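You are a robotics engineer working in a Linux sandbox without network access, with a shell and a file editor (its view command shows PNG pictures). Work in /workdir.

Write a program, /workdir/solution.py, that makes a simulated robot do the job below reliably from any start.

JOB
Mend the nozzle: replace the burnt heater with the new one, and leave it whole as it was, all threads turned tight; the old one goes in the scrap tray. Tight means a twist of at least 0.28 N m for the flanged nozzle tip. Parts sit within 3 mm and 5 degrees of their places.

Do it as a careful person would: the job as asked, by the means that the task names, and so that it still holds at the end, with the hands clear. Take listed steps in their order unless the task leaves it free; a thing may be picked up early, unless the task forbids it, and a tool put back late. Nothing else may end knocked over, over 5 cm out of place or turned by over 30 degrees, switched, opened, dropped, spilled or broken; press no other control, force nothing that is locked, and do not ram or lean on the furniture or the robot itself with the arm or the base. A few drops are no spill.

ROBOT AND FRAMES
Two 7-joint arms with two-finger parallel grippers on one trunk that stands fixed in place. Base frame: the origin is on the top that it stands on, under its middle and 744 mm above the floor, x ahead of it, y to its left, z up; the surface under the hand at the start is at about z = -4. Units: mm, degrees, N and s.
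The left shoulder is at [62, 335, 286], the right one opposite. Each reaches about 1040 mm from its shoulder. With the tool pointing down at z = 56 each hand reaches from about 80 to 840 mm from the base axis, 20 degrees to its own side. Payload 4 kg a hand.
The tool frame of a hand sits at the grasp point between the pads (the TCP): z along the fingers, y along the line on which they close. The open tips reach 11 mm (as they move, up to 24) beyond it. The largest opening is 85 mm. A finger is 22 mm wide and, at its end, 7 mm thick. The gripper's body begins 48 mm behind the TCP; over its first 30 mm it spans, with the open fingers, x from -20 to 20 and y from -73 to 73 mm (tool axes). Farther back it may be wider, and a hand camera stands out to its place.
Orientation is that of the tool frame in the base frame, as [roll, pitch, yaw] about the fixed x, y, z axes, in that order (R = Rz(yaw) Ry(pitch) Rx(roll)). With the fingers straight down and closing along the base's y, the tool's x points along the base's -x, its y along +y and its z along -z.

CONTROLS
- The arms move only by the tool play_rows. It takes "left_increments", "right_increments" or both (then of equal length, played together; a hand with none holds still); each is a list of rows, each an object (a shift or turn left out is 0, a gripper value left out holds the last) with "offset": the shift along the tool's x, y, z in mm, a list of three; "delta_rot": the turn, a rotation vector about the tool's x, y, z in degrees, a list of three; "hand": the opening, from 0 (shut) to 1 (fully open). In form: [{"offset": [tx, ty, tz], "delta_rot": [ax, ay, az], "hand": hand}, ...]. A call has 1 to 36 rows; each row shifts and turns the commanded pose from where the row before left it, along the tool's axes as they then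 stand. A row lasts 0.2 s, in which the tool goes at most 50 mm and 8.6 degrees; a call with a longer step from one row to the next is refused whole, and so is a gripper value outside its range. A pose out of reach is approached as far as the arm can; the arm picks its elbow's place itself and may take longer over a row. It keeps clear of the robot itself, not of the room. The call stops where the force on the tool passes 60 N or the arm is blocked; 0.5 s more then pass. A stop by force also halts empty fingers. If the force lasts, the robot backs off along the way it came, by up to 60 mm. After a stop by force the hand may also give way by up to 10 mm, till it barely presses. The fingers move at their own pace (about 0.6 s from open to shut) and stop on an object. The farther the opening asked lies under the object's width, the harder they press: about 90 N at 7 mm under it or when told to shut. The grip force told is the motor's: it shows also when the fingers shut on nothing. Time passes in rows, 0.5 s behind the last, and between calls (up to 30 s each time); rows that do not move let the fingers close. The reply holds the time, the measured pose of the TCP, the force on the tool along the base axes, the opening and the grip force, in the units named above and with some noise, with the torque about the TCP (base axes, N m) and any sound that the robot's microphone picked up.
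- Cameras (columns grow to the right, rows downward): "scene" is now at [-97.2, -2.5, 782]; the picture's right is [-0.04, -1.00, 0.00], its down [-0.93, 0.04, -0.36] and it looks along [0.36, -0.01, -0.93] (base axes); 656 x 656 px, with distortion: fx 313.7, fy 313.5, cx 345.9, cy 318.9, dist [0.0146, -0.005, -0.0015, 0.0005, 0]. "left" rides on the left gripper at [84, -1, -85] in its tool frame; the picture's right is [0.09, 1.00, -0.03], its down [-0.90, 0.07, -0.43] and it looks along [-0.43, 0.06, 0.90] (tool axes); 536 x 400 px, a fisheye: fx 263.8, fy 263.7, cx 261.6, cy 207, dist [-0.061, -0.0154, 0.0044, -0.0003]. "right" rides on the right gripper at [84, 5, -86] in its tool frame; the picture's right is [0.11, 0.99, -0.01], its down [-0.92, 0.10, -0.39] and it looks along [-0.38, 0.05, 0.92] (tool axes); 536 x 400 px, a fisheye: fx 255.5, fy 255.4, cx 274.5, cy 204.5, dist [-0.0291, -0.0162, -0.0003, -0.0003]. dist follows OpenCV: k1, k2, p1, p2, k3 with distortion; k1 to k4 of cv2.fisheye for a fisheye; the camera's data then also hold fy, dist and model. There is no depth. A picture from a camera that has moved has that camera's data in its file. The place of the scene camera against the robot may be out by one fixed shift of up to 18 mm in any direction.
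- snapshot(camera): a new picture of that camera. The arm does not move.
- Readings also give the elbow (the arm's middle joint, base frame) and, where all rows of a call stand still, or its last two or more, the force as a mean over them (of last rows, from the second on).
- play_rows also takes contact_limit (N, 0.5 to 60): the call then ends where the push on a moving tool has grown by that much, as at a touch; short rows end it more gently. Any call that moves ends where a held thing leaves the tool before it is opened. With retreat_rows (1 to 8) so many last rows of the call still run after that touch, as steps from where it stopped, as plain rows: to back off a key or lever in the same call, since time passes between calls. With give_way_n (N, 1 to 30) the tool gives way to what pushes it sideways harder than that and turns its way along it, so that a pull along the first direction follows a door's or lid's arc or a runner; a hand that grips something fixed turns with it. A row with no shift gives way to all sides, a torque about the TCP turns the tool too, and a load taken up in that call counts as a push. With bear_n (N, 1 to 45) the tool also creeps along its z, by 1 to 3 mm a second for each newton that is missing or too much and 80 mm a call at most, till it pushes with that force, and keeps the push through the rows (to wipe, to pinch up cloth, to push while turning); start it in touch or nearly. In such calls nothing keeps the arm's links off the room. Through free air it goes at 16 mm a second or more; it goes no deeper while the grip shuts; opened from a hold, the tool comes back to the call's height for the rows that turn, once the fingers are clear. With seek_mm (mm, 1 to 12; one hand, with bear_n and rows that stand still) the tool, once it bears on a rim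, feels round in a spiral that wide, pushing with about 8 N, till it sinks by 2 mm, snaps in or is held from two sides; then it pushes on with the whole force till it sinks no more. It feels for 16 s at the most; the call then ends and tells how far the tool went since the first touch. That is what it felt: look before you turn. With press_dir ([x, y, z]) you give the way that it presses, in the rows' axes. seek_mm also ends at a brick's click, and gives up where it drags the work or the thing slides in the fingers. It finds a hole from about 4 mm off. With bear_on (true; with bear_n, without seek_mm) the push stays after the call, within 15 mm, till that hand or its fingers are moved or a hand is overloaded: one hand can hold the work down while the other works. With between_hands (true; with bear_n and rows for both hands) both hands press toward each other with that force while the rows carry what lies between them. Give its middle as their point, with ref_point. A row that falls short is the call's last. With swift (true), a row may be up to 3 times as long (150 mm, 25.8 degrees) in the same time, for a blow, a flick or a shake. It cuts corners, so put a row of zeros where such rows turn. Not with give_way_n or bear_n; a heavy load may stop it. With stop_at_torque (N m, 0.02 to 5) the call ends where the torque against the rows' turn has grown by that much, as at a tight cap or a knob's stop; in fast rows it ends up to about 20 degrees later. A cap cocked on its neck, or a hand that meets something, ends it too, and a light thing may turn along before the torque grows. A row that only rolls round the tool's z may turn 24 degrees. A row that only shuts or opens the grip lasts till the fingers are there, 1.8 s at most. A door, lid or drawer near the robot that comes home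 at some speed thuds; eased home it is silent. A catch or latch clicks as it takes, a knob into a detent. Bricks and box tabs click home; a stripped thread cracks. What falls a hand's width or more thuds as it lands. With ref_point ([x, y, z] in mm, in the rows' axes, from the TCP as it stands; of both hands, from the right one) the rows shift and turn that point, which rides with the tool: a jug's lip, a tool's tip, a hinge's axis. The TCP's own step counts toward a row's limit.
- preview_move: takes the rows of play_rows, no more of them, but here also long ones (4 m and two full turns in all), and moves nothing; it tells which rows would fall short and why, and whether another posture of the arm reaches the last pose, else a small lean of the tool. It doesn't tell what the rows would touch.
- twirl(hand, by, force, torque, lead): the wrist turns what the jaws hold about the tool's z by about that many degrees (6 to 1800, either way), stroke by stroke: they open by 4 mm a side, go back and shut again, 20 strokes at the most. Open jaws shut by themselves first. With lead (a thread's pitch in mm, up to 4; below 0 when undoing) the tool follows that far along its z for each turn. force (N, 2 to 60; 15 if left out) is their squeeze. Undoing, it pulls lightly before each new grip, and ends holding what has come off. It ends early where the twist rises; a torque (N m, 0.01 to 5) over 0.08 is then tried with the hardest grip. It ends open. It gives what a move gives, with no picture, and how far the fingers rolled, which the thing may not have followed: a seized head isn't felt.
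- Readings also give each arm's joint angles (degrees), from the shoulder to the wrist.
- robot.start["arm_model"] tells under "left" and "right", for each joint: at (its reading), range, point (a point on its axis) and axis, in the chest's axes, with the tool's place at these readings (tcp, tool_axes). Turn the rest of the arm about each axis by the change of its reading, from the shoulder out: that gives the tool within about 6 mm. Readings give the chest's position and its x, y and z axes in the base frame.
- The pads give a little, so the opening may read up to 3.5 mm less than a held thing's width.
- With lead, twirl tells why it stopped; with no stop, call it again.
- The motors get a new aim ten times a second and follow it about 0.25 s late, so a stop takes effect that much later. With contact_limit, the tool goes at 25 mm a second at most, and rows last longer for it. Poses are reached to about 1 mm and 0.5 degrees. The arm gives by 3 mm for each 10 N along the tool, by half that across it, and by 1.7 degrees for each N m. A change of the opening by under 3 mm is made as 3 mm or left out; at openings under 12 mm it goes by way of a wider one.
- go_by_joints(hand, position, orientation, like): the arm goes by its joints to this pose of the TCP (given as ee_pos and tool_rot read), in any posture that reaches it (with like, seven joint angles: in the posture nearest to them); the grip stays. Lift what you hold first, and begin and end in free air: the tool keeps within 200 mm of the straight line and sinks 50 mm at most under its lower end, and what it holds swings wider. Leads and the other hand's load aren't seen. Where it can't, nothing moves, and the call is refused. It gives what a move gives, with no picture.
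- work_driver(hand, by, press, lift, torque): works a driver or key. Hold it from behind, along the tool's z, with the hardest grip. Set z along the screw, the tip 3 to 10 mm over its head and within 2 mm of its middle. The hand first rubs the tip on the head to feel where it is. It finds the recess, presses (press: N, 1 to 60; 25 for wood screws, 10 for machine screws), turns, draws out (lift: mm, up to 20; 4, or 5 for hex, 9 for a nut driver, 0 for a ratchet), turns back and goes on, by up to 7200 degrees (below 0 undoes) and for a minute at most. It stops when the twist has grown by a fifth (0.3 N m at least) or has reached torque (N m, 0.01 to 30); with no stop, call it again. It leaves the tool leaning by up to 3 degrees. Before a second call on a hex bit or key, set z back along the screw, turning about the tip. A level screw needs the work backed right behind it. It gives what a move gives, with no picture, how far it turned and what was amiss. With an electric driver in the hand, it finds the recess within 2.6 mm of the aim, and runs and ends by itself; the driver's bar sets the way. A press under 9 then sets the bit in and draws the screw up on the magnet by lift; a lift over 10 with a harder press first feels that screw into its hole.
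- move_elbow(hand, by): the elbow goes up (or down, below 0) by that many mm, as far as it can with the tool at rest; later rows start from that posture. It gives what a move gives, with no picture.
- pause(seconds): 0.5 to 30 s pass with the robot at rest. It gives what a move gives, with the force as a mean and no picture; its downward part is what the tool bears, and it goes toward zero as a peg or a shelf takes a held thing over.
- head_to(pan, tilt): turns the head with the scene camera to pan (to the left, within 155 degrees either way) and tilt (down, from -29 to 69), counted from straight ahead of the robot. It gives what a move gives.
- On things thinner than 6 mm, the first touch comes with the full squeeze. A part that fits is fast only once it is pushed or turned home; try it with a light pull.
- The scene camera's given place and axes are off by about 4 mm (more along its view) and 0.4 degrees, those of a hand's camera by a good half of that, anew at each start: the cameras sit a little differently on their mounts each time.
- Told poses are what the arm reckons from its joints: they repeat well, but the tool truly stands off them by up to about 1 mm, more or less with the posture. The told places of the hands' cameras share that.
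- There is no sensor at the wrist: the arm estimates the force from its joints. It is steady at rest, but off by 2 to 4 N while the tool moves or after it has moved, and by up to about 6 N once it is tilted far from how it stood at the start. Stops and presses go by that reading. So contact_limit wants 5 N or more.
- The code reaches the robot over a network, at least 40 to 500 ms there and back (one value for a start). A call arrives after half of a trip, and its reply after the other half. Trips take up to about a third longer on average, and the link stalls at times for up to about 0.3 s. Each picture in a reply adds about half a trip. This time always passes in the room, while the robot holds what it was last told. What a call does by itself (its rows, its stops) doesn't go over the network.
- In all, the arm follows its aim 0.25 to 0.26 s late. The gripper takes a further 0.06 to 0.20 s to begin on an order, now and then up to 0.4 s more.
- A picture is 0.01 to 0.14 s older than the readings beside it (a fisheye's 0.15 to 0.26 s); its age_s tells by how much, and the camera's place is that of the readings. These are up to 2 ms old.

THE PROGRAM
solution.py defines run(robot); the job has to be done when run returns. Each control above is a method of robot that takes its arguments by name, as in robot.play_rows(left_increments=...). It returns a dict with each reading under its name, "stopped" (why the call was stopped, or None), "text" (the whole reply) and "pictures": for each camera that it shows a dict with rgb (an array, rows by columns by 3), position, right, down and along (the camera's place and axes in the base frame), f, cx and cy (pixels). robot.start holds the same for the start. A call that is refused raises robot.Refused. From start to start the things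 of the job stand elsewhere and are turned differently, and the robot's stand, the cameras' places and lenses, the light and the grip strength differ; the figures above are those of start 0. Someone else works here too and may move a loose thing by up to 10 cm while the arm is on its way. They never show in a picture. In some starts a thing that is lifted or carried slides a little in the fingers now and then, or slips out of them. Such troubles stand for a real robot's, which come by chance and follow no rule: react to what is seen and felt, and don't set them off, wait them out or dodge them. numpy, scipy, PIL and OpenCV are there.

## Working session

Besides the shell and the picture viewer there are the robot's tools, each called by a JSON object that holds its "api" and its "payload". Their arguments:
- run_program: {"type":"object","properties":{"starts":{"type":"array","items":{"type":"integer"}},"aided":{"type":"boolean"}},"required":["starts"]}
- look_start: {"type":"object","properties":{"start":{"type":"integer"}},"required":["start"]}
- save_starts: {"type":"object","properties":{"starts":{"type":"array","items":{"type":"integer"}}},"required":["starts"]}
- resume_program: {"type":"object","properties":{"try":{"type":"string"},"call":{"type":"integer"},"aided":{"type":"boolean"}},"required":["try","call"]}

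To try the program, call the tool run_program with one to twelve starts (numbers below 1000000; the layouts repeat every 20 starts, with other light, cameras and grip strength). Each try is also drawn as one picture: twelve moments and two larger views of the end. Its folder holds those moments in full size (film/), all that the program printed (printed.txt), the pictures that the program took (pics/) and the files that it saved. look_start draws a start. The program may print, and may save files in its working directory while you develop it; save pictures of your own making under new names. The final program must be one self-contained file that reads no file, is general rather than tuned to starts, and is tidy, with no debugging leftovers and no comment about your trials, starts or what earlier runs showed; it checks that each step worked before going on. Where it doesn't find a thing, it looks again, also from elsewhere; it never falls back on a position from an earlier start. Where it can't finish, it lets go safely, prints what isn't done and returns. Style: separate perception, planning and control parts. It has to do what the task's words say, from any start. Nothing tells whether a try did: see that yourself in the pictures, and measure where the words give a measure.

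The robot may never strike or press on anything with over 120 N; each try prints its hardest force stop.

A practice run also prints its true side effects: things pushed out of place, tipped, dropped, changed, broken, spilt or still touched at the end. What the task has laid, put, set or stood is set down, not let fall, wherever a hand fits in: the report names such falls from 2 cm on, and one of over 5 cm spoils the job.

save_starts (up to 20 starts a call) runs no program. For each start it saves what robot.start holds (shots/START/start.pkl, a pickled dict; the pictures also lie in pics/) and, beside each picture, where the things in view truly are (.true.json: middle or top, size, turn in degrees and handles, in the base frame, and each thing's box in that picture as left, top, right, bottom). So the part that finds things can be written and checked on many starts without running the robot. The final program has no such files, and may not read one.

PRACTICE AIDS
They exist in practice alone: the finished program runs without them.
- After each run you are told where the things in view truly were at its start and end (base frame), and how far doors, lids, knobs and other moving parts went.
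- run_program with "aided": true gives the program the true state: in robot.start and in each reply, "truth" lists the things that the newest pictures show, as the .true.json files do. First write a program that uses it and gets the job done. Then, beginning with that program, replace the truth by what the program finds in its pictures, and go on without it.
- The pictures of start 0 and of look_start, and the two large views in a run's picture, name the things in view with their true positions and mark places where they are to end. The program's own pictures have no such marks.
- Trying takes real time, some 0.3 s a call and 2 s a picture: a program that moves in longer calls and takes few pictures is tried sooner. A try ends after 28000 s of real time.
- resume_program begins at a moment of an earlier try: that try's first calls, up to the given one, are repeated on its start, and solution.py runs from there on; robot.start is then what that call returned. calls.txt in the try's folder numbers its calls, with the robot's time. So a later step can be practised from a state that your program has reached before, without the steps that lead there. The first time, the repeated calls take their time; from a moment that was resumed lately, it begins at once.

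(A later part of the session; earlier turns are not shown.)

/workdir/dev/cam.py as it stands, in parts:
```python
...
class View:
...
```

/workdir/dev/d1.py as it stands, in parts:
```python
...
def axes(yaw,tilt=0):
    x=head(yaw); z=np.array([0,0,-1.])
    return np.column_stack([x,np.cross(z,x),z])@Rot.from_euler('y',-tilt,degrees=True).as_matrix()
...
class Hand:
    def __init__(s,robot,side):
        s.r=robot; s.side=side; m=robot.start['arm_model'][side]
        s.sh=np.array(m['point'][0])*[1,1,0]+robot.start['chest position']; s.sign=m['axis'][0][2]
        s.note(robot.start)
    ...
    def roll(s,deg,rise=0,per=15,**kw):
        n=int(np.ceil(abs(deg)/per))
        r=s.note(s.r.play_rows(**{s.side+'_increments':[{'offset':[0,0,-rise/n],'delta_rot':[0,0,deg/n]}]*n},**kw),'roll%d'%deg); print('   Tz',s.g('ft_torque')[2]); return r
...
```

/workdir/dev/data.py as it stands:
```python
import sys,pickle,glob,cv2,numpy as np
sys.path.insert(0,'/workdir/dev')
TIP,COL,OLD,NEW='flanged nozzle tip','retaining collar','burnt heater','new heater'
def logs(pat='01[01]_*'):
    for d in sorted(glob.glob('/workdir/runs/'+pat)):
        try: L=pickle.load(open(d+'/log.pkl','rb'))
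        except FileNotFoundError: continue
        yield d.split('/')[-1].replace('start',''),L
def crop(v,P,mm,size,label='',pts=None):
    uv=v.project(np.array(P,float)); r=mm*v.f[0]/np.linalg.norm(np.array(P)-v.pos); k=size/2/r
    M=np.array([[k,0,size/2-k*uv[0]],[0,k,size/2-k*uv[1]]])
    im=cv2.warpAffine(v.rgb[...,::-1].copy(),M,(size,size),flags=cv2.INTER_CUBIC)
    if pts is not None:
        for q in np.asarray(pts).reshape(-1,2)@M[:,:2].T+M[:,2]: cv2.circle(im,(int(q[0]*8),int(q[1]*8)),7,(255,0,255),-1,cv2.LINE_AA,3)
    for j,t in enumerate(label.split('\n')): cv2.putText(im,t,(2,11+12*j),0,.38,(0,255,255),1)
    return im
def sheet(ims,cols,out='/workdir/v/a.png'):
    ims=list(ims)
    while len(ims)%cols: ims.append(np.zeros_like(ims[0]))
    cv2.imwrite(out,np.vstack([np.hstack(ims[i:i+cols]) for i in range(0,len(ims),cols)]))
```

View /workdir/v/b.png

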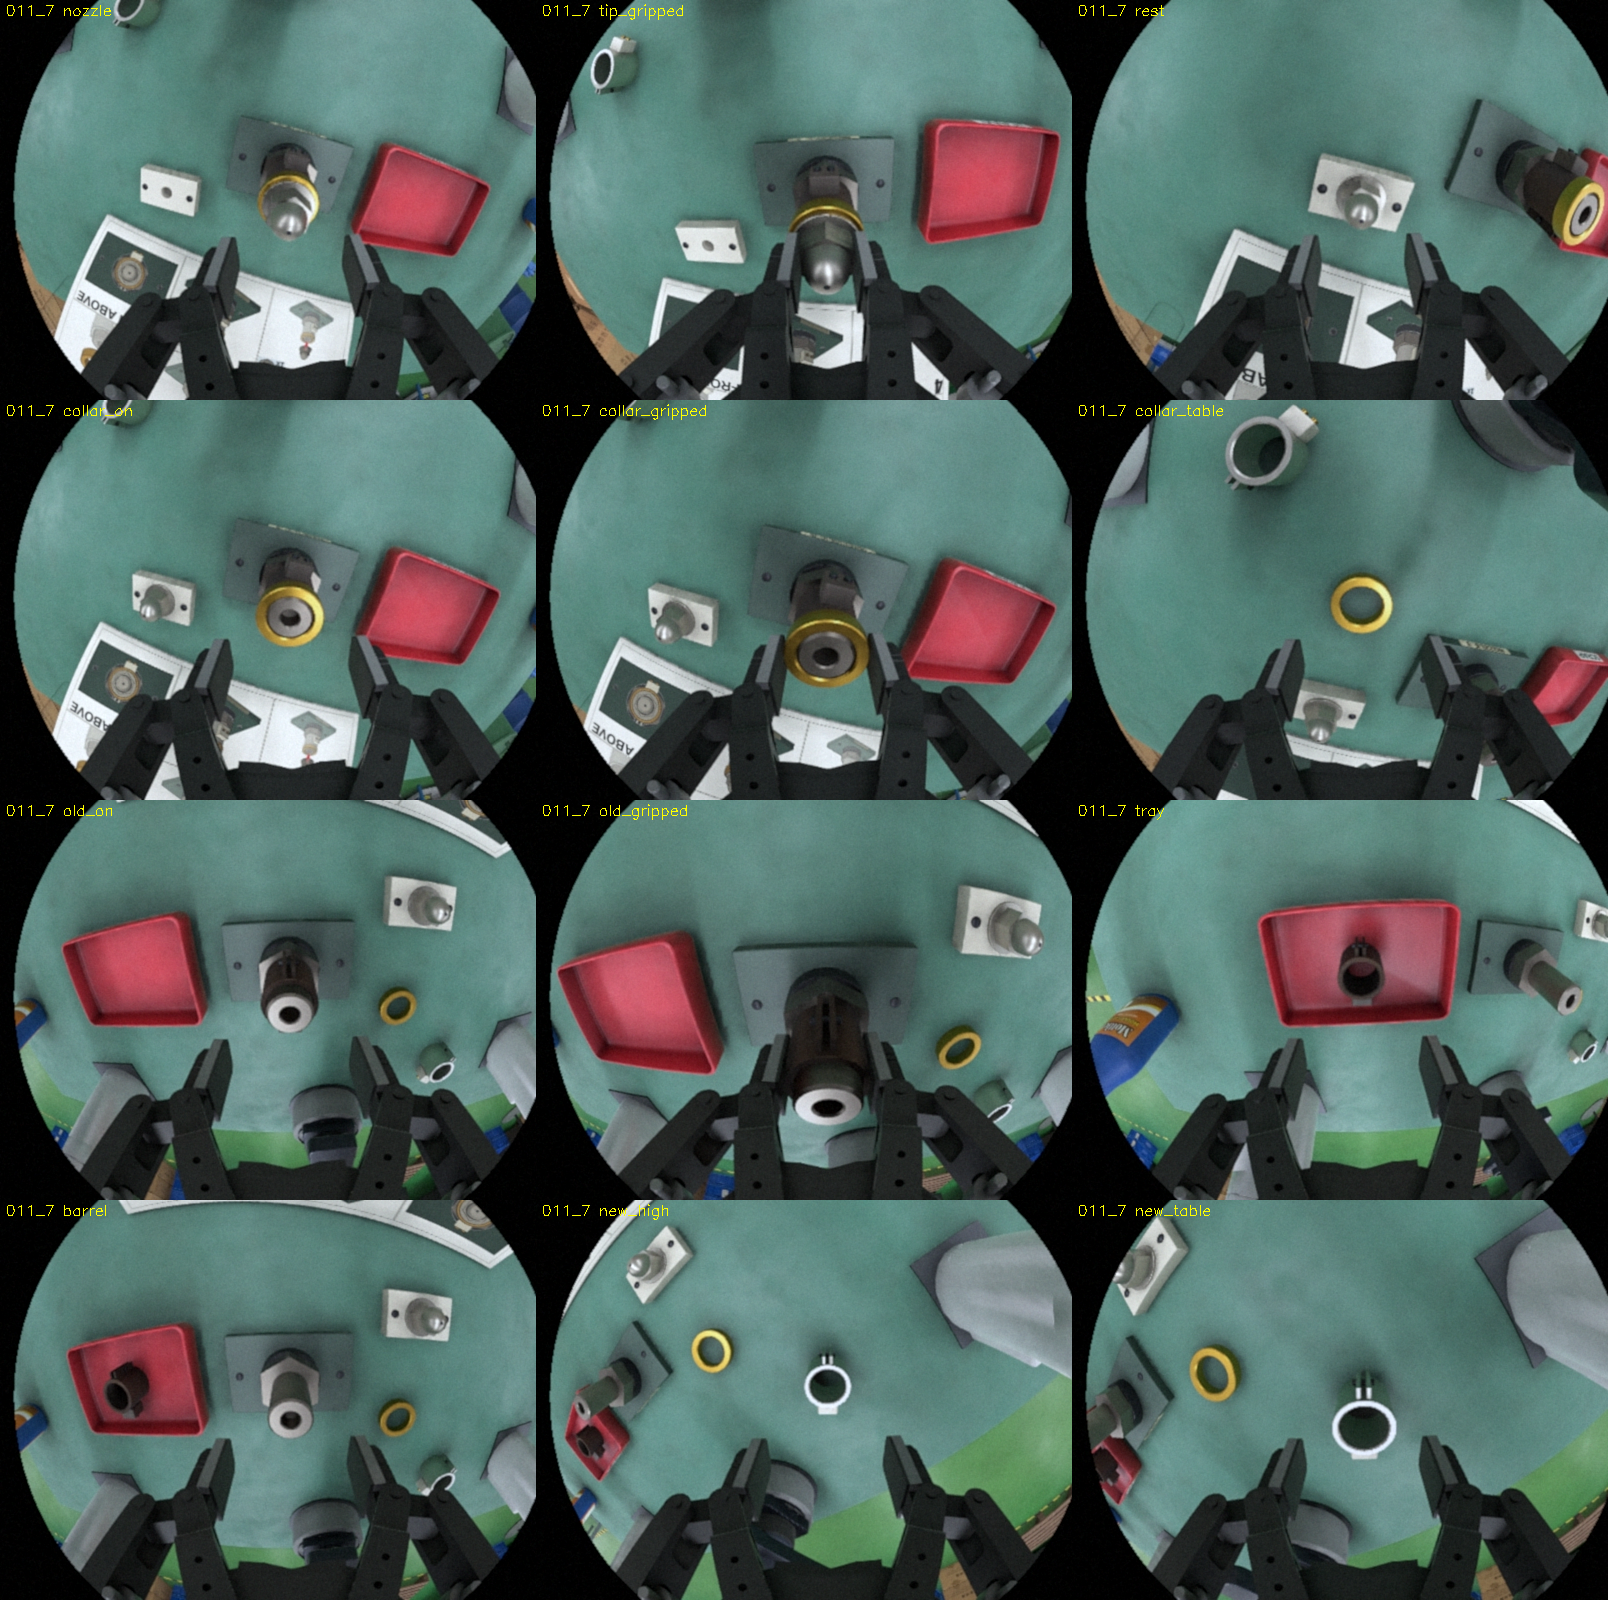

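View /workdir/v/a.png

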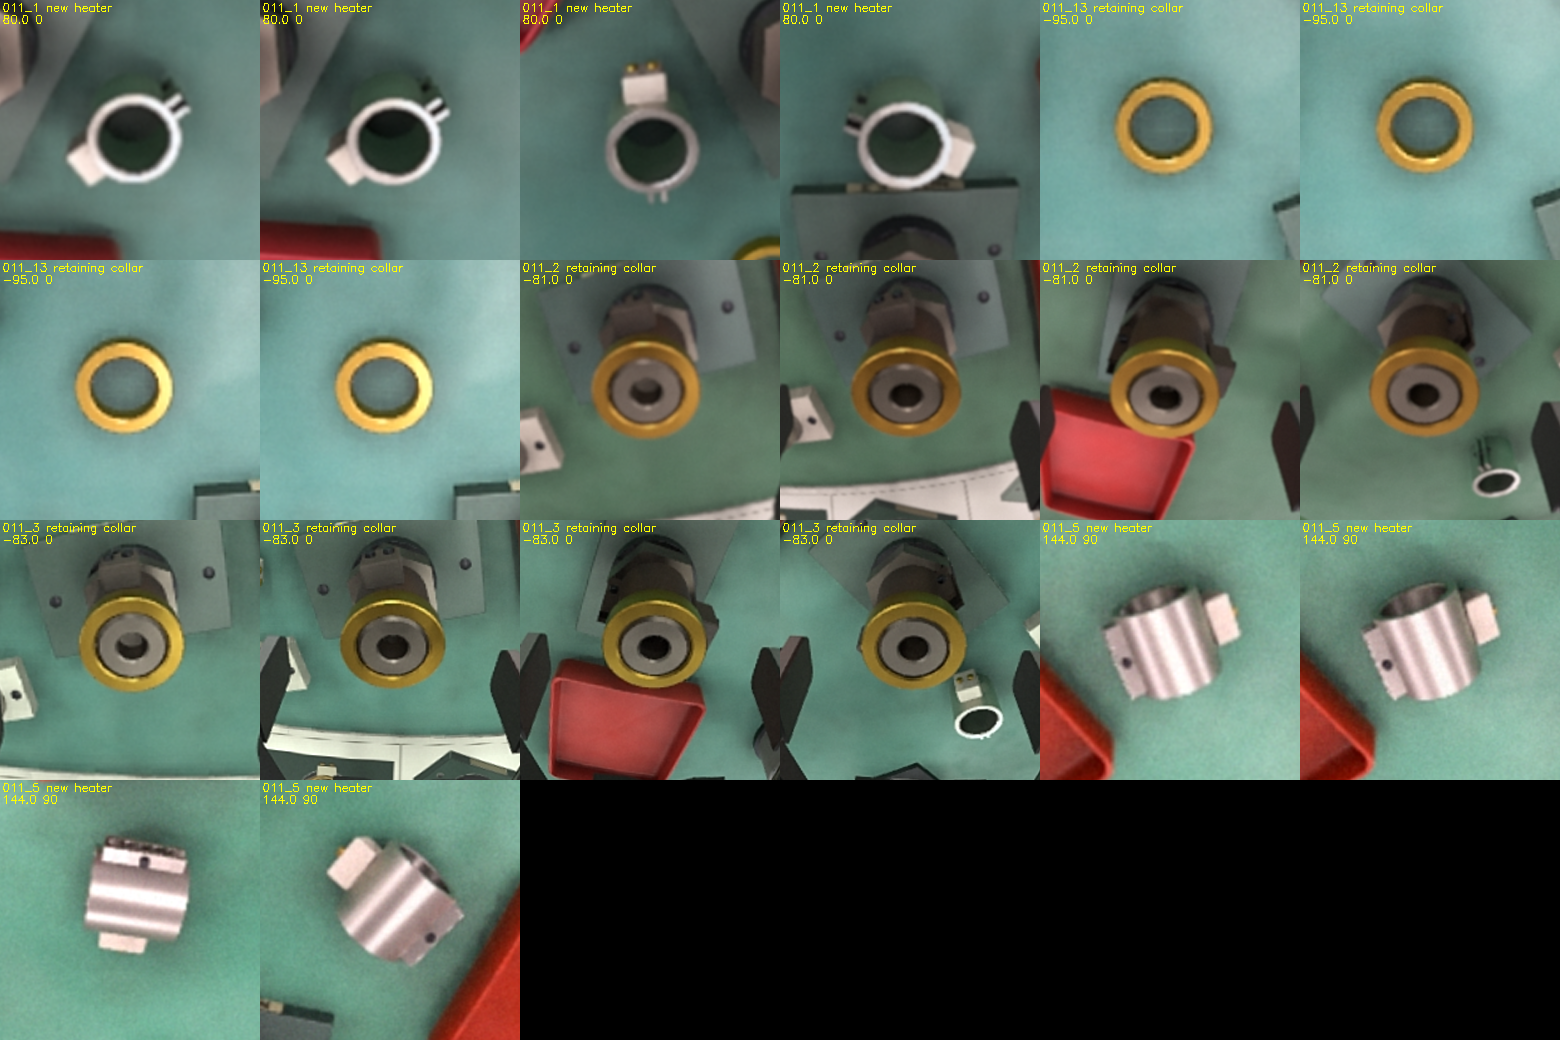

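```bash
cd /workdir && python - <<'E'
import sys; sys.path.insert(0,'dev')
from data import *
from cam import *
for n,L in logs():
    e=[e for e in L if e['tag']=='nozzle'][0]
    im=e['pic']['rgb'].astype(np.float32); g=im.mean(2)
    gx=cv2.Sobel(g,-1,1,0)/8; gy=cv2.Sobel(g,-1,0,1)/8; m=np.hypot(gx,gy)
    sm=cv2.GaussianBlur(im,(0,0),1)+4
    gr=np.log(sm[...,1]/sm[...,0]); ok=(gr>.15)&(sm[...,1]>50)
    T=L[0]['truth']
    z0=T[NEW]['foot_top_z'][0]
    print(n,'sharp %.0f'%np.percentile(m,99.8),'noise %.1f'%np.median(m[ok]),'table',np.median(im[ok],0),'g/r',np.percentile(gr[ok],[5,50,95]).round(2),'s %.3f'%((T[COL]['foot_top_z'][1]-z0)/94.5),T[NEW]['size'],T[COL]['size'],T[TIP]['size'],len(L))
E
```

```text
010_0 sharp 84 noise 1.0 table [116. 177. 125.] g/r [0.25 0.4  0.46] s 1.005 [38.0, 56.0, 39.0] [43.0, 43.0, 12.0] [37.0, 37.0, 46.0] 58
010_11 sharp 80 noise 0.9 table [ 92. 126.  94.] g/r [0.21 0.3  0.35] s 0.942 [36.0, 53.0, 37.0] [41.0, 41.0, 11.0] [35.0, 35.0, 43.0] 57
010_14 sharp 61 noise 1.7 table [125. 165. 161.] g/r [0.2  0.27 0.32] s 0.963 [37.0, 54.0, 38.0] [42.0, 42.0, 11.0] [36.0, 36.0, 44.0] 46
010_6 sharp 89 noise 1.8 table [106. 160. 138.] g/r [0.19 0.37 0.45] s 0.974 [37.0, 55.0, 38.0] [42.0, 42.0, 12.0] [36.0, 36.0, 45.0] 57
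011_1 sharp 64 noise 0.7 table [ 95. 132. 124.] g/r [0.22 0.31 0.36] s 0.963 [37.0, 54.0, 38.0] [42.0, 42.0, 11.0] [36.0, 36.0, 44.0] 50
011_10 sharp 65 noise 1.0 table [ 90. 137. 109.] g/r [0.21 0.4  0.45] s 1.005 [39.0, 57.0, 40.0] [44.0, 44.0, 12.0] [38.0, 38.0, 46.0] 57
011_12 sharp 84 noise 0.8 table [ 93. 123. 105.] g/r [0.2  0.26 0.31] s 1.048 [40.0, 59.0, 41.0] [45.0, 45.0, 12.0] [39.0, 39.0, 48.0] 57
011_13 sharp 96 noise 1.3 table [125. 169. 162.] g/r [0.21 0.29 0.36] s 0.952 [37.0, 53.0, 38.0] [41.0, 41.0, 11.0] [36.0, 36.0, 44.0] 36
011_15 sharp 74 noise 1.0 table [101. 132. 106.] g/r [0.19 0.25 0.3 ] s 1.090 [42.0, 61.0, 43.0] [47.0, 47.0, 13.0] [41.0, 41.0, 50.0] 57
011_18 sharp 67 noise 0.7 table [103. 124.  96.] g/r [0.15 0.18 0.22] s 0.974 [38.0, 55.0, 38.0] [42.0, 42.0, 12.0] [37.0, 37.0, 45.0] 57
011_2 sharp 47 noise 0.8 table [ 93. 119.  99.] g/r [0.17 0.22 0.27] s 1.005 [39.0, 56.0, 40.0] [43.0, 43.0, 12.0] [38.0, 38.0, 46.0] 35
011_3 sharp 87 noise 1.1 table [ 96. 140. 123.] g/r [0.2  0.36 0.41] s 1.037 [40.0, 58.0, 41.0] [45.0, 45.0, 12.0] [38.0, 38.0, 47.0] 35
011_4 sharp 57 noise 0.8 table [127. 163. 139.] g/r [0.18 0.24 0.29] s 0.984 [38.0, 55.0, 39.0] [42.0, 42.0, 12.0] [37.0, 37.0, 45.0] 57
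011_5 sharp 77 noise 1.8 table [110. 166. 142.] g/r [0.25 0.39 0.46] s 0.952 [37.0, 53.0, 37.0] [41.0, 41.0, 11.0] [36.0, 36.0, 44.0] 50
011_7 sharp 64 noise 1.6 table [ 91. 135. 126.] g/r [0.21 0.37 0.43] s 1.005 [38.0, 56.0, 39.0] [43.0, 43.0, 12.0] [37.0, 37.0, 46.0] 57
011_8 sharp 75 noise 1.1 table [127. 163. 148.] g/r [0.18 0.24 0.28] s 0.984 [38.0, 56.0, 39.0] [43.0, 43.0, 12.0] [37.0, 37.0, 45.0] 58
```

```bash
cd /workdir && python - <<'E'
import sys; sys.path.insert(0,'dev')
from data import *
from cam import *
ims=[]
n,L=next(logs('011_start12'))
def pick(tag,k=0): return [e for e in L if e['tag']==tag][k]
T=L[0]['truth']; c=np.array(T[COL]['centre']); z0=T[NEW]['foot_top_z'][0]
for tag,k,name,mm in [('new_table',0,NEW,40),('new_gripped',0,NEW,40),('new_on',0,NEW,50),('rest',0,TIP,45),('held',0,TIP,35),('tray',0,None,75),('collar_table',1,TIP,45),('put',1,TIP,45),('put',2,None,75),('rest',1,NEW,60),('put',0,None,75),('collar_table',0,COL,35)]:
    e=pick(tag,k); P=e['truth'].get(name,{'centre':c})['centre'] if name else [c[0],c[1],z0+40]
    ims.append(crop(View(e['pic']),P,mm,400,tag))
sheet(ims,4)
E
```

```text
(no output)
```

View /workdir/v/a.png

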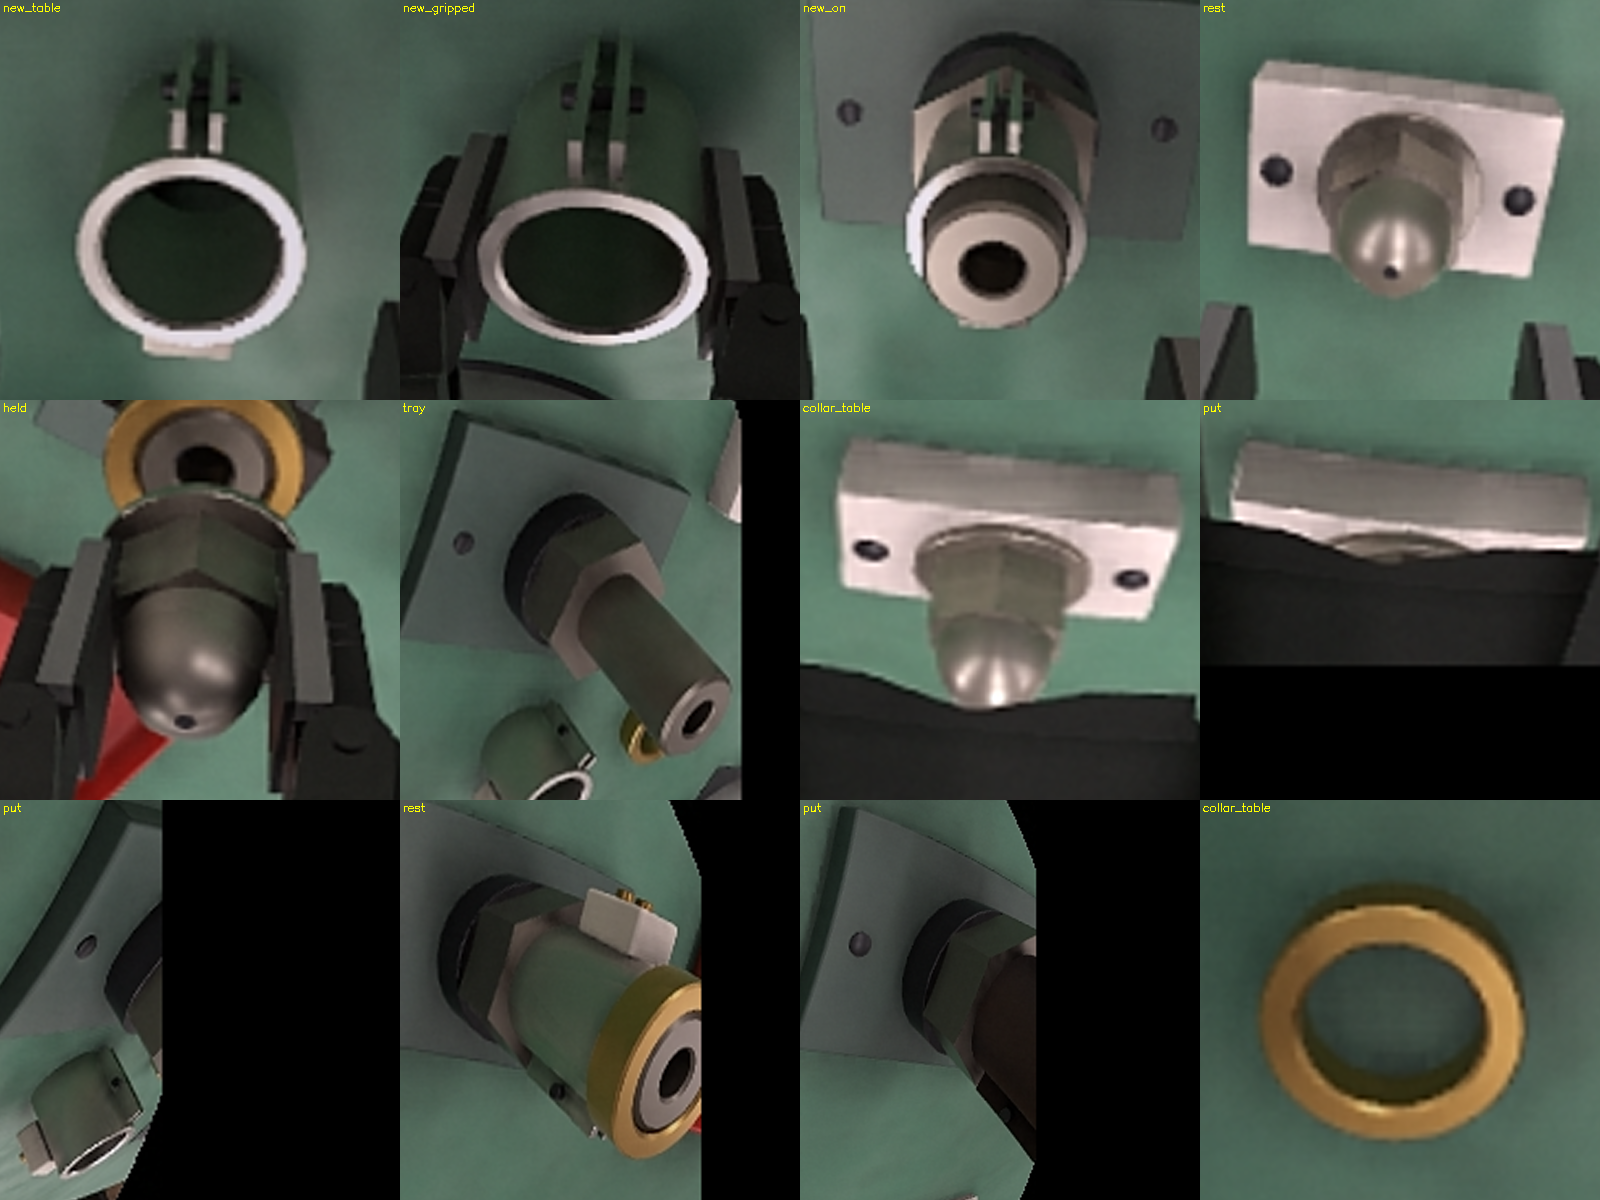

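```bash
cd /workdir && mkdir -p src && cat > src/a_geometry.py <<'E'
"""Mend the nozzle: swap the burnt heater for the new one and screw the tip tight again.

The file has four parts: geometry, perception, planning and control. Lengths are in mm,
angles in degrees, and places in the robot's base frame unless a name says otherwise.
"""
import copy
import itertools
from collections import namedtuple

import cv2
import numpy as np
from scipy import ndimage
from scipy.optimize import least_squares
from scipy.spatial.transform import Rotation

# ======================================================================================
# Geometry
# ======================================================================================

UP = np.array([0.0, 0.0, 1.0])


def wrap(angle, period=360):
    return (angle + period / 2) % period - period / 2


def heading(angle):
    angle = np.radians(angle)
    return np.stack([np.cos(angle), np.sin(angle), np.zeros_like(angle)], -1)


def azimuth(vector):
    return np.degrees(np.arctan2(vector[1], vector[0]))


def unit(vectors):
    return vectors / (np.linalg.norm(vectors, axis=-1, keepdims=True) + 1e-12)


def span(vectors):
    """Horizontal length."""
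    return np.hypot(vectors[..., 0], vectors[..., 1])


def at_height(point, z):
    return np.array([point[0], point[1], z], float)


def turn(vector):
    return Rotation.from_rotvec(vector, degrees=True).as_matrix()


def attitude(direction, lean=0.0, spin=0.0):
    """Axes of a thing whose z leans toward `direction` and which is spun about that z."""
    return Rotation.from_euler("ZYZ", [direction, lean, spin], degrees=True).as_matrix()


def grid(xs, ys, zs):
    return np.stack(np.meshgrid(xs, ys, zs, indexing="ij"), -1).astype(float)


def stations(start, end, gap=2.5):
    """Evenly spread points between two ends, the ends left out."""
    count = max(1, round(np.linalg.norm(end - start) / gap))
    return start + (np.arange(count)[:, None] + 0.5) / count * (end - start)


class Lathe:
    """A round solid, given by rows of (radius, height) from the bottom up."""

    def __init__(self, profile, bore=0.0, at=(0, 0), drawn=True):
        self.profile = np.array(profile, float)
        self.bore, self.at, self.drawn = bore, at_height(at, 0), drawn
        rims = [self.profile[0], self.profile[-1]]
        rims += [(bore, z) for _, z in rims if bore]
        points, tangents = [], []
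        for radius, z in rims:
            angles = np.linspace(0, 360, max(8, round(radius * 2.5)), endpoint=False)
            points.append(radius * heading(angles) + z * UP)
            tangents.append(heading(angles + 90))
        self.rims = np.vstack(points), np.vstack(tangents)
        self.wall = np.array([[*point, *unit(high - low)[::-1] * [1, -1]]
                              for low, high in zip(self.profile, self.profile[1:])
                              for point in stations(low, high)])

    def edges(self, eye):
        """Points and tangents of the rims and of the outline as seen from `eye`."""
        if not self.drawn:
            return np.empty((0, 3)), np.empty((0, 3))
        eye = eye - self.at
        radius, z, outward, upward = self.wall.T
        cosine = (outward * radius + upward * (z - eye[2])) / (outward * span(eye) + 1e-9)
        grazed = np.abs(cosine) < 1
        radius, z, outward, upward = np.tile(self.wall[grazed], (2, 1)).T[:, :, None]
        half = np.degrees(np.arccos(cosine[grazed]))
        out = heading(azimuth(eye) + np.r_[half, -half])
        points = radius * out + z * UP
        tangents = unit(np.cross(outward * out + upward * UP, eye - points))
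        return np.vstack([self.rims[0], points]) + self.at, np.vstack([self.rims[1], tangents])

    def contains(self, points, margin):
        radius, z = span(points - self.at), points[..., 2]
        outer = np.interp(z, self.profile[:, 1], self.profile[:, 0])
        return ((z > self.profile[0, 1] - margin) & (z < self.profile[-1, 1] + margin)
                & (radius < outer + margin) & (radius >= self.bore - margin))


class Prism:
    """An upright solid with a convex plan, its corners given counter-clockwise."""

    def __init__(self, corners, bottom, top):
        self.corners = np.array([at_height(corner, 0) for corner in corners])
        self.bottom, self.top = bottom, top
        following = np.roll(self.corners, -1, 0)
        self.normals = np.cross(unit(following - self.corners), UP)
        self.offsets = (self.normals * self.corners).sum(1)
        lines = [(a + z * UP, b + z * UP) for a, b in zip(self.corners, following) for z in (bottom, top)]
        lines += [(a + bottom * UP, a + top * UP) for a in self.corners]
        rows = np.array([[point, unit(b - a)] for a, b in lines for point in stations(a, b)])
        self.lines = rows[:, 0], rows[:, 1]

    def edges(self, eye):
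        return self.lines

    def contains(self, points, margin):
        z = points[..., 2]
        return ((z > self.bottom - margin) & (z < self.top + margin)
                & (points @ self.normals.T < self.offsets + margin).all(-1))


def box(x, y, z):
    return Prism([(x[0], y[0]), (x[1], y[0]), (x[1], y[1]), (x[0], y[1])], *z)


def hexagon(flats, z):
    """A hexagon with a corner toward x, so with flats toward y."""
    return Prism(flats / np.sqrt(3) * heading(np.arange(0, 360, 60)), *z)


def cylinder(radius, z, **more):
    return Lathe([(radius, z[0]), (radius, z[1])], **more)


class Body(namedtuple("Body", "solids place axes scale")):
    """A group of solids, placed in the room."""

    def to_room(self, points):
        return self.place + self.scale * points @ self.axes.T

    def to_own(self, points):
        return (points - self.place) @ self.axes / self.scale

    def moved(self, shift, rotation=(0, 0, 0)):
        return self._replace(place=self.place + shift, axes=turn(rotation) @ self.axes)

    def contains(self, points, margin=0.0):
        own = self.to_own(points)
        return np.any([solid.contains(own, margin) for solid in self.solids], 0)

    def hides(self, points, eye):
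        steps = np.geomspace(1.2, 140, 26)[:, None]
        return self.contains(points[:, None] + unit(eye - points)[:, None] * steps, -0.3).any(1)

    def edges(self, eye):
        """Points and tangents, in the body's own axes, of its edges as seen from `eye`."""
        found = [solid.edges(self.to_own(eye)) for solid in self.solids]
        return np.vstack([points for points, _ in found]), np.vstack([tangents for _, tangents in found])

    @property
    def outline(self):
        return self.to_room(self.edges(self.place + 1000 * heading(self.direction + 90))[0])

    @property
    def bottom(self):
        return self.outline[:, 2].min()

    @property
    def lean(self):
        return np.degrees(np.arccos(np.clip(self.axes[2, 2], -1, 1)))

    @property
    def direction(self):
        """Where its top leans to."""
        return azimuth(self.axes[:, 2])

    @property
    def facing(self):
        """Where its x points to."""
        return azimuth(self.axes[:, 0])

    def resting_on(self, level):
        return self.moved((level - self.bottom) * UP)

E
cat > src/b_shapes.py <<'E'

# Nominal shapes; their common scale is measured at the start. A loose part has its origin
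# in the middle of its axis. The heater's terminal block and the plate's front lie toward x.
HEATER = (cylinder(19.1, (-19.6, 19.6), bore=15.2),
          box((18, 29), (-8, 8), (-6, 12)),
          box((18, 27), (2, 4.5), (-17.5, 17.5)),
          box((18, 27), (-4.5, -2), (-17.5, 17.5)))
COLLAR = (cylinder(21.6, (-5.9, 5.9), bore=15.5),)
FLANGE = cylinder(18.6, (-10, -7.5))
DOME = Lathe([(12.4, 6), (12.2, 11), (11, 16), (8.6, 21), (5.5, 24.3), (1.6, 26)])
TIP = (cylinder(6.5, (-20, -10)), FLANGE, hexagon(26.5, (-7.5, 6)), DOME)
ROUND_TIP = (FLANGE, cylinder(15.3, (-7.5, 6), drawn=False), DOME)
BARREL = (box((-40, 40), (-60, 60), (0, 10)),
          cylinder(4, (10, 10.5), at=(0, 47)),
          cylinder(4, (10, 10.5), at=(0, -47)),
          cylinder(26, (10, 26)),
          hexagon(44, (26, 43.5)),
          cylinder(14.3, (43.5, 94.5), bore=6.5))
REST = (box((-22.5, 22.5), (-37.5, 37.5), (0, 16)),
        cylinder(4, (16, 16.5), at=(0, 29)),
        cylinder(4, (16, 16.5), at=(0, -29)))
E
cat > src/c_view.py <<'E'


# ======================================================================================
# Perception
# ======================================================================================

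class View:
    """One picture with its camera model, its edges and its colour cues."""

    def __init__(self, picture, pose=None, opening=85.0):
        self.eye = np.array(picture["position"], float)
        left, _, right = np.linalg.svd([picture["right"], picture["down"], picture["along"]])
        self.axes = left @ right
        self.focal = np.array([picture["f"], picture.get("fy", picture["f"])])
        self.centre = np.array([picture["cx"], picture["cy"]])
        self.distortion = np.array(picture.get("dist", [0] * 5), float)
        self.fisheye = picture.get("model") == "fisheye"
        self.pose, self.opening = pose, opening
        self.rgb = cv2.GaussianBlur(np.asarray(picture["rgb"], np.float32), (0, 0), 0.7)
        self.size = np.array(self.rgb.shape[1::-1])
        self.radius = np.inf
        if self.fisheye:
            rows, columns = np.nonzero(self.rgb.max(2) > 45)
            self.radius = np.percentile(np.hypot(columns - self.centre[0], rows - self.centre[1]), 99.5) - 4
        tone = 16 * np.sqrt(self.rgb + 8)
        self.slopes = np.stack([cv2.Sobel(tone, -1, 1, 0), cv2.Sobel(tone, -1, 0, 1)], -1) / 8

    def corrected(self, error):
        """The same view with the camera shifted and turned in its own axes."""
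        view = copy.copy(self)
        view.eye, view.axes = self.eye + error[:3] @ self.axes, turn(error[3:]) @ self.axes
        return view

    def project(self, points):
        own, k = (points - self.eye) @ self.axes.T, self.distortion
        if self.fisheye:
            radius = span(own) + 1e-9
            angle = np.minimum(np.arctan2(radius, own[..., 2]), 1.5)
            flat = own[..., :2] * (angle * np.polyval([*k[3::-1], 1], angle ** 2) / radius)[..., None]
        else:
            x, y = np.clip(np.moveaxis(own[..., :2], -1, 0) / np.maximum(own[..., 2], 1), -1.7, 1.7)
            square = x * x + y * y
            gain = np.polyval([k[4], k[1], k[0], 1], square)
            flat = np.stack([x * gain + 2 * k[2] * x * y + k[3] * (square + 2 * x * x),
                             y * gain + k[2] * (square + 2 * y * y) + 2 * k[3] * x * y], -1)
        return flat * self.focal + self.centre

    def shows(self, points):
        """Which points fall in the picture and are not behind the camera's own gripper."""
        pixels = self.project(points)
        shown = ((pixels > 2) & (pixels < self.size - 3)).all(-1) & (span(pixels - self.centre) < self.radius)
        if self.pose is not None:
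            eye, own = self.pose.to_own(self.eye), self.pose.to_own(points)
            for face in (20, 12, -12):
                share = (eye[0] - face) / np.maximum(eye[0] - own[..., 0], 1e-6)
                _, y, z = np.moveaxis(eye + (own - eye) * share[..., None], -1, 0)
                beside = np.abs(y) - self.opening / 2
                length = finger_length(self.opening) + 2 - z
                finger = (beside > -1.5) & (beside < 13 + 0.8 * length) & (length > (0 if face < 20 else 25))
                shown &= ~((share < 1) & (finger | (z < -36)))
        return shown

    def sample(self, image, pixels):
        """Values of an image of this view's size at any array of pixel places."""
        flat = pixels.reshape(-1, 2).astype(np.float32)
        table = np.pad(flat, ((0, 1024 - len(flat) % 1024), (0, 0))).reshape(-1, 1024, 2)
        values = cv2.remap(image.reshape(*image.shape[:2], -1), table, None, cv2.INTER_LINEAR)
        return values.reshape(len(table) * 1024, -1)[:len(flat)].reshape(pixels.shape[:-1] + image.shape[2:])

    def trace(self, body, others=()):
        """The body's visible edge points (own axes), their pixels and their normals in the picture."""
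        own, tangents = body.edges(self.eye)
        points = body.to_room(own)
        seen = self.shows(points)
        for hider in (body, *others):
            seen[seen] = ~hider.hides(points[seen], self.eye)
        pixels = self.project(points[seen])
        along = self.project(body.to_room(own + tangents)[seen]) - pixels
        clear = span(along) > 0.3 * self.focal[0] / np.linalg.norm(points[seen] - self.eye, axis=1)
        return own[seen][clear], pixels[clear], unit(along[clear])[:, ::-1] * [1, -1]

    def snap(self, pixels, normals, reach):
        """For each pixel, the distance along its normal to the likeliest edge, and that edge's weight."""
        steps = np.arange(-reach - 0.5, reach + 0.75, 0.5)
        slopes = self.sample(self.slopes, pixels[:, None] + normals[:, None] * steps[:, None])
        across = (np.einsum("nsck,nk->nsc", slopes, normals) ** 2).mean(-1)
        whole = (slopes ** 2).sum(-1).mean(-1)
        strength = np.sqrt(across)
        before, middle, after = strength[:, :-2], strength[:, 1:-1], strength[:, 2:]
        peak = (middle >= before) & (middle > after) & (across > 0.75 * whole)[:, 1:-1]
        merit = peak * np.sqrt(middle) * np.exp(-0.7 * (steps[1:-1] / reach) ** 2)
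        best = np.arange(len(pixels)), merit.argmax(1)
        fine = 0.25 * (before - after)[best] / np.minimum((before + after - 2 * middle)[best], -1e-6)
        weight = peak[best] * middle[best] ** 2 / (middle[best] ** 2 + 3.5 ** 2)
        return steps[1:-1][best[1]] + np.clip(fine, -0.5, 0.5), weight


def fit_edges(views, build, spread, others=(), reaches=(5, 3, 2, 2), camera_spread=()):
    """Find the numbers for which the bodies made by `build` lie on the edges in the views.

    Each number starts at zero and is held near it by its `spread`. With `camera_spread`, six
    more numbers give the error in the mounting of the camera that took the views.
    """
    count, spread = len(spread), np.r_[spread, camera_spread]

    def unpack(x):
        numbers = x * spread
        return build(numbers[:count]), [view.corrected(numbers[count:]) if len(camera_spread) else view
                                        for view in views]

    def misfit(x):
        bodies, cameras = unpack(x)
        return np.concatenate([0.3 * x] + [
            ((cameras[v].project(bodies[b].to_room(own)) - target) * normals).sum(1) * weight
            for v, b, own, target, normals, weight in matches])

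    x = np.zeros(len(spread))
    for reach in reaches:
        bodies, cameras = unpack(x)
        matches = []
        for (v, view), (b, body) in itertools.product(enumerate(cameras), enumerate(bodies)):
            own, pixels, normals = view.trace(body, [*bodies[:b], *bodies[b + 1:], *others])
            offset, weight = view.snap(pixels, normals, reach)
            matches.append((v, b, own, pixels + normals * offset[:, None], normals, weight))
        x = least_squares(misfit, x, loss="cauchy", f_scale=0.25 * reach, max_nfev=8).x
    return x * spread


def finger_length(opening):
    """How far the fingertips reach beyond the TCP."""
    return np.sqrt(57 ** 2 - (opening / 2 - 5.5) ** 2) - 33
E
cat > dev/core.py <<'E'
import glob
from data import logs,sheet,crop as _crop
for _f in sorted(glob.glob('/workdir/src/[a-z]_*.py')): exec(compile(open(_f).read(),_f,'exec'))
np.set_printoptions(precision=2,suppress=True,linewidth=200)
tTIP,tCOL,tOLD,tNEW='flanged nozzle tip','retaining collar','burnt heater','new heater'
def mkview(e):
    v=View(e['pic'],None if e['cam']=='scene' else Body((),np.array(e['p']),np.array(e['R']),1),e['w']); v.raw=e['pic']['rgb']; v.tag=e['tag']; v.cam=e['cam']; return v
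def crop(v,P,mm,size,label='',bodies=(),others=()):
    class W: rgb=v.raw; f=v.focal; pos=v.eye; project=staticmethod(v.project)
    pts=[v.trace(b,[o for o in [*bodies,*others] if o is not b])[1] for b in bodies]
    return _crop(W,P,mm,size,label,np.vstack(pts) if pts else None)
def true_station(L):
    T=L[0]['truth']; z0=T[tNEW]['foot_top_z'][0]
    s=(T[tCOL]['foot_top_z'][1]-z0+T[tTIP]['foot_top_z'][1]-z0+sum(T[tNEW]['size']))/(94.5+130.5+133.6)
    return at_height(T[tCOL]['centre'],z0),T[tOLD]['yaw']-90,s
E
cat > dev/t3.py <<'E'
from core import *
import sys,time
ims=[]
for n,L in logs(sys.argv[1]):
    c,f,s=true_station(L)
    V=[mkview(e) for e in L if e['tag'] in('station','nozzle')]
    def build(x):
        b=Body(BARREL,c+x[:3],attitude(f+x[3]),s+x[4])
        on=lambda sh,z:b._replace(solids=sh,place=b.to_room(z*UP))
        return [b,on(HEATER,63.1),on(COLLAR,88.6),on(ROUND_TIP,104.5),Body(REST,b.place+b.axes@[-60+x[5],125+x[6],0],attitude(f+x[3]+x[7]),1)]
    t=time.time(); x=fit_edges(V,build,[8,8,8,5,.05,8,8,3],reaches=(9,6,4,3,2,2),camera_spread=[2,2,3,.3,.3,.3])
    print(n,'%.3f'%s,x,'%.1fs'%(time.time()-t))
    B=build(x[:8])
    for v in V: ims.append(crop(v.corrected(x[8:]),c*.65+B[-1].place*.35+30*UP,135,520,n,B))
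sheet(ims[:6],3)
E
python dev/t3.py 011_start12
```

```text
011_12 1.046 [-0.45  0.06 -3.69  0.09  0.01 -0.77  2.88 -0.11  0.35 -3.   -0.61 -0.02 -0.23 -0.1 ] 1.5s
```

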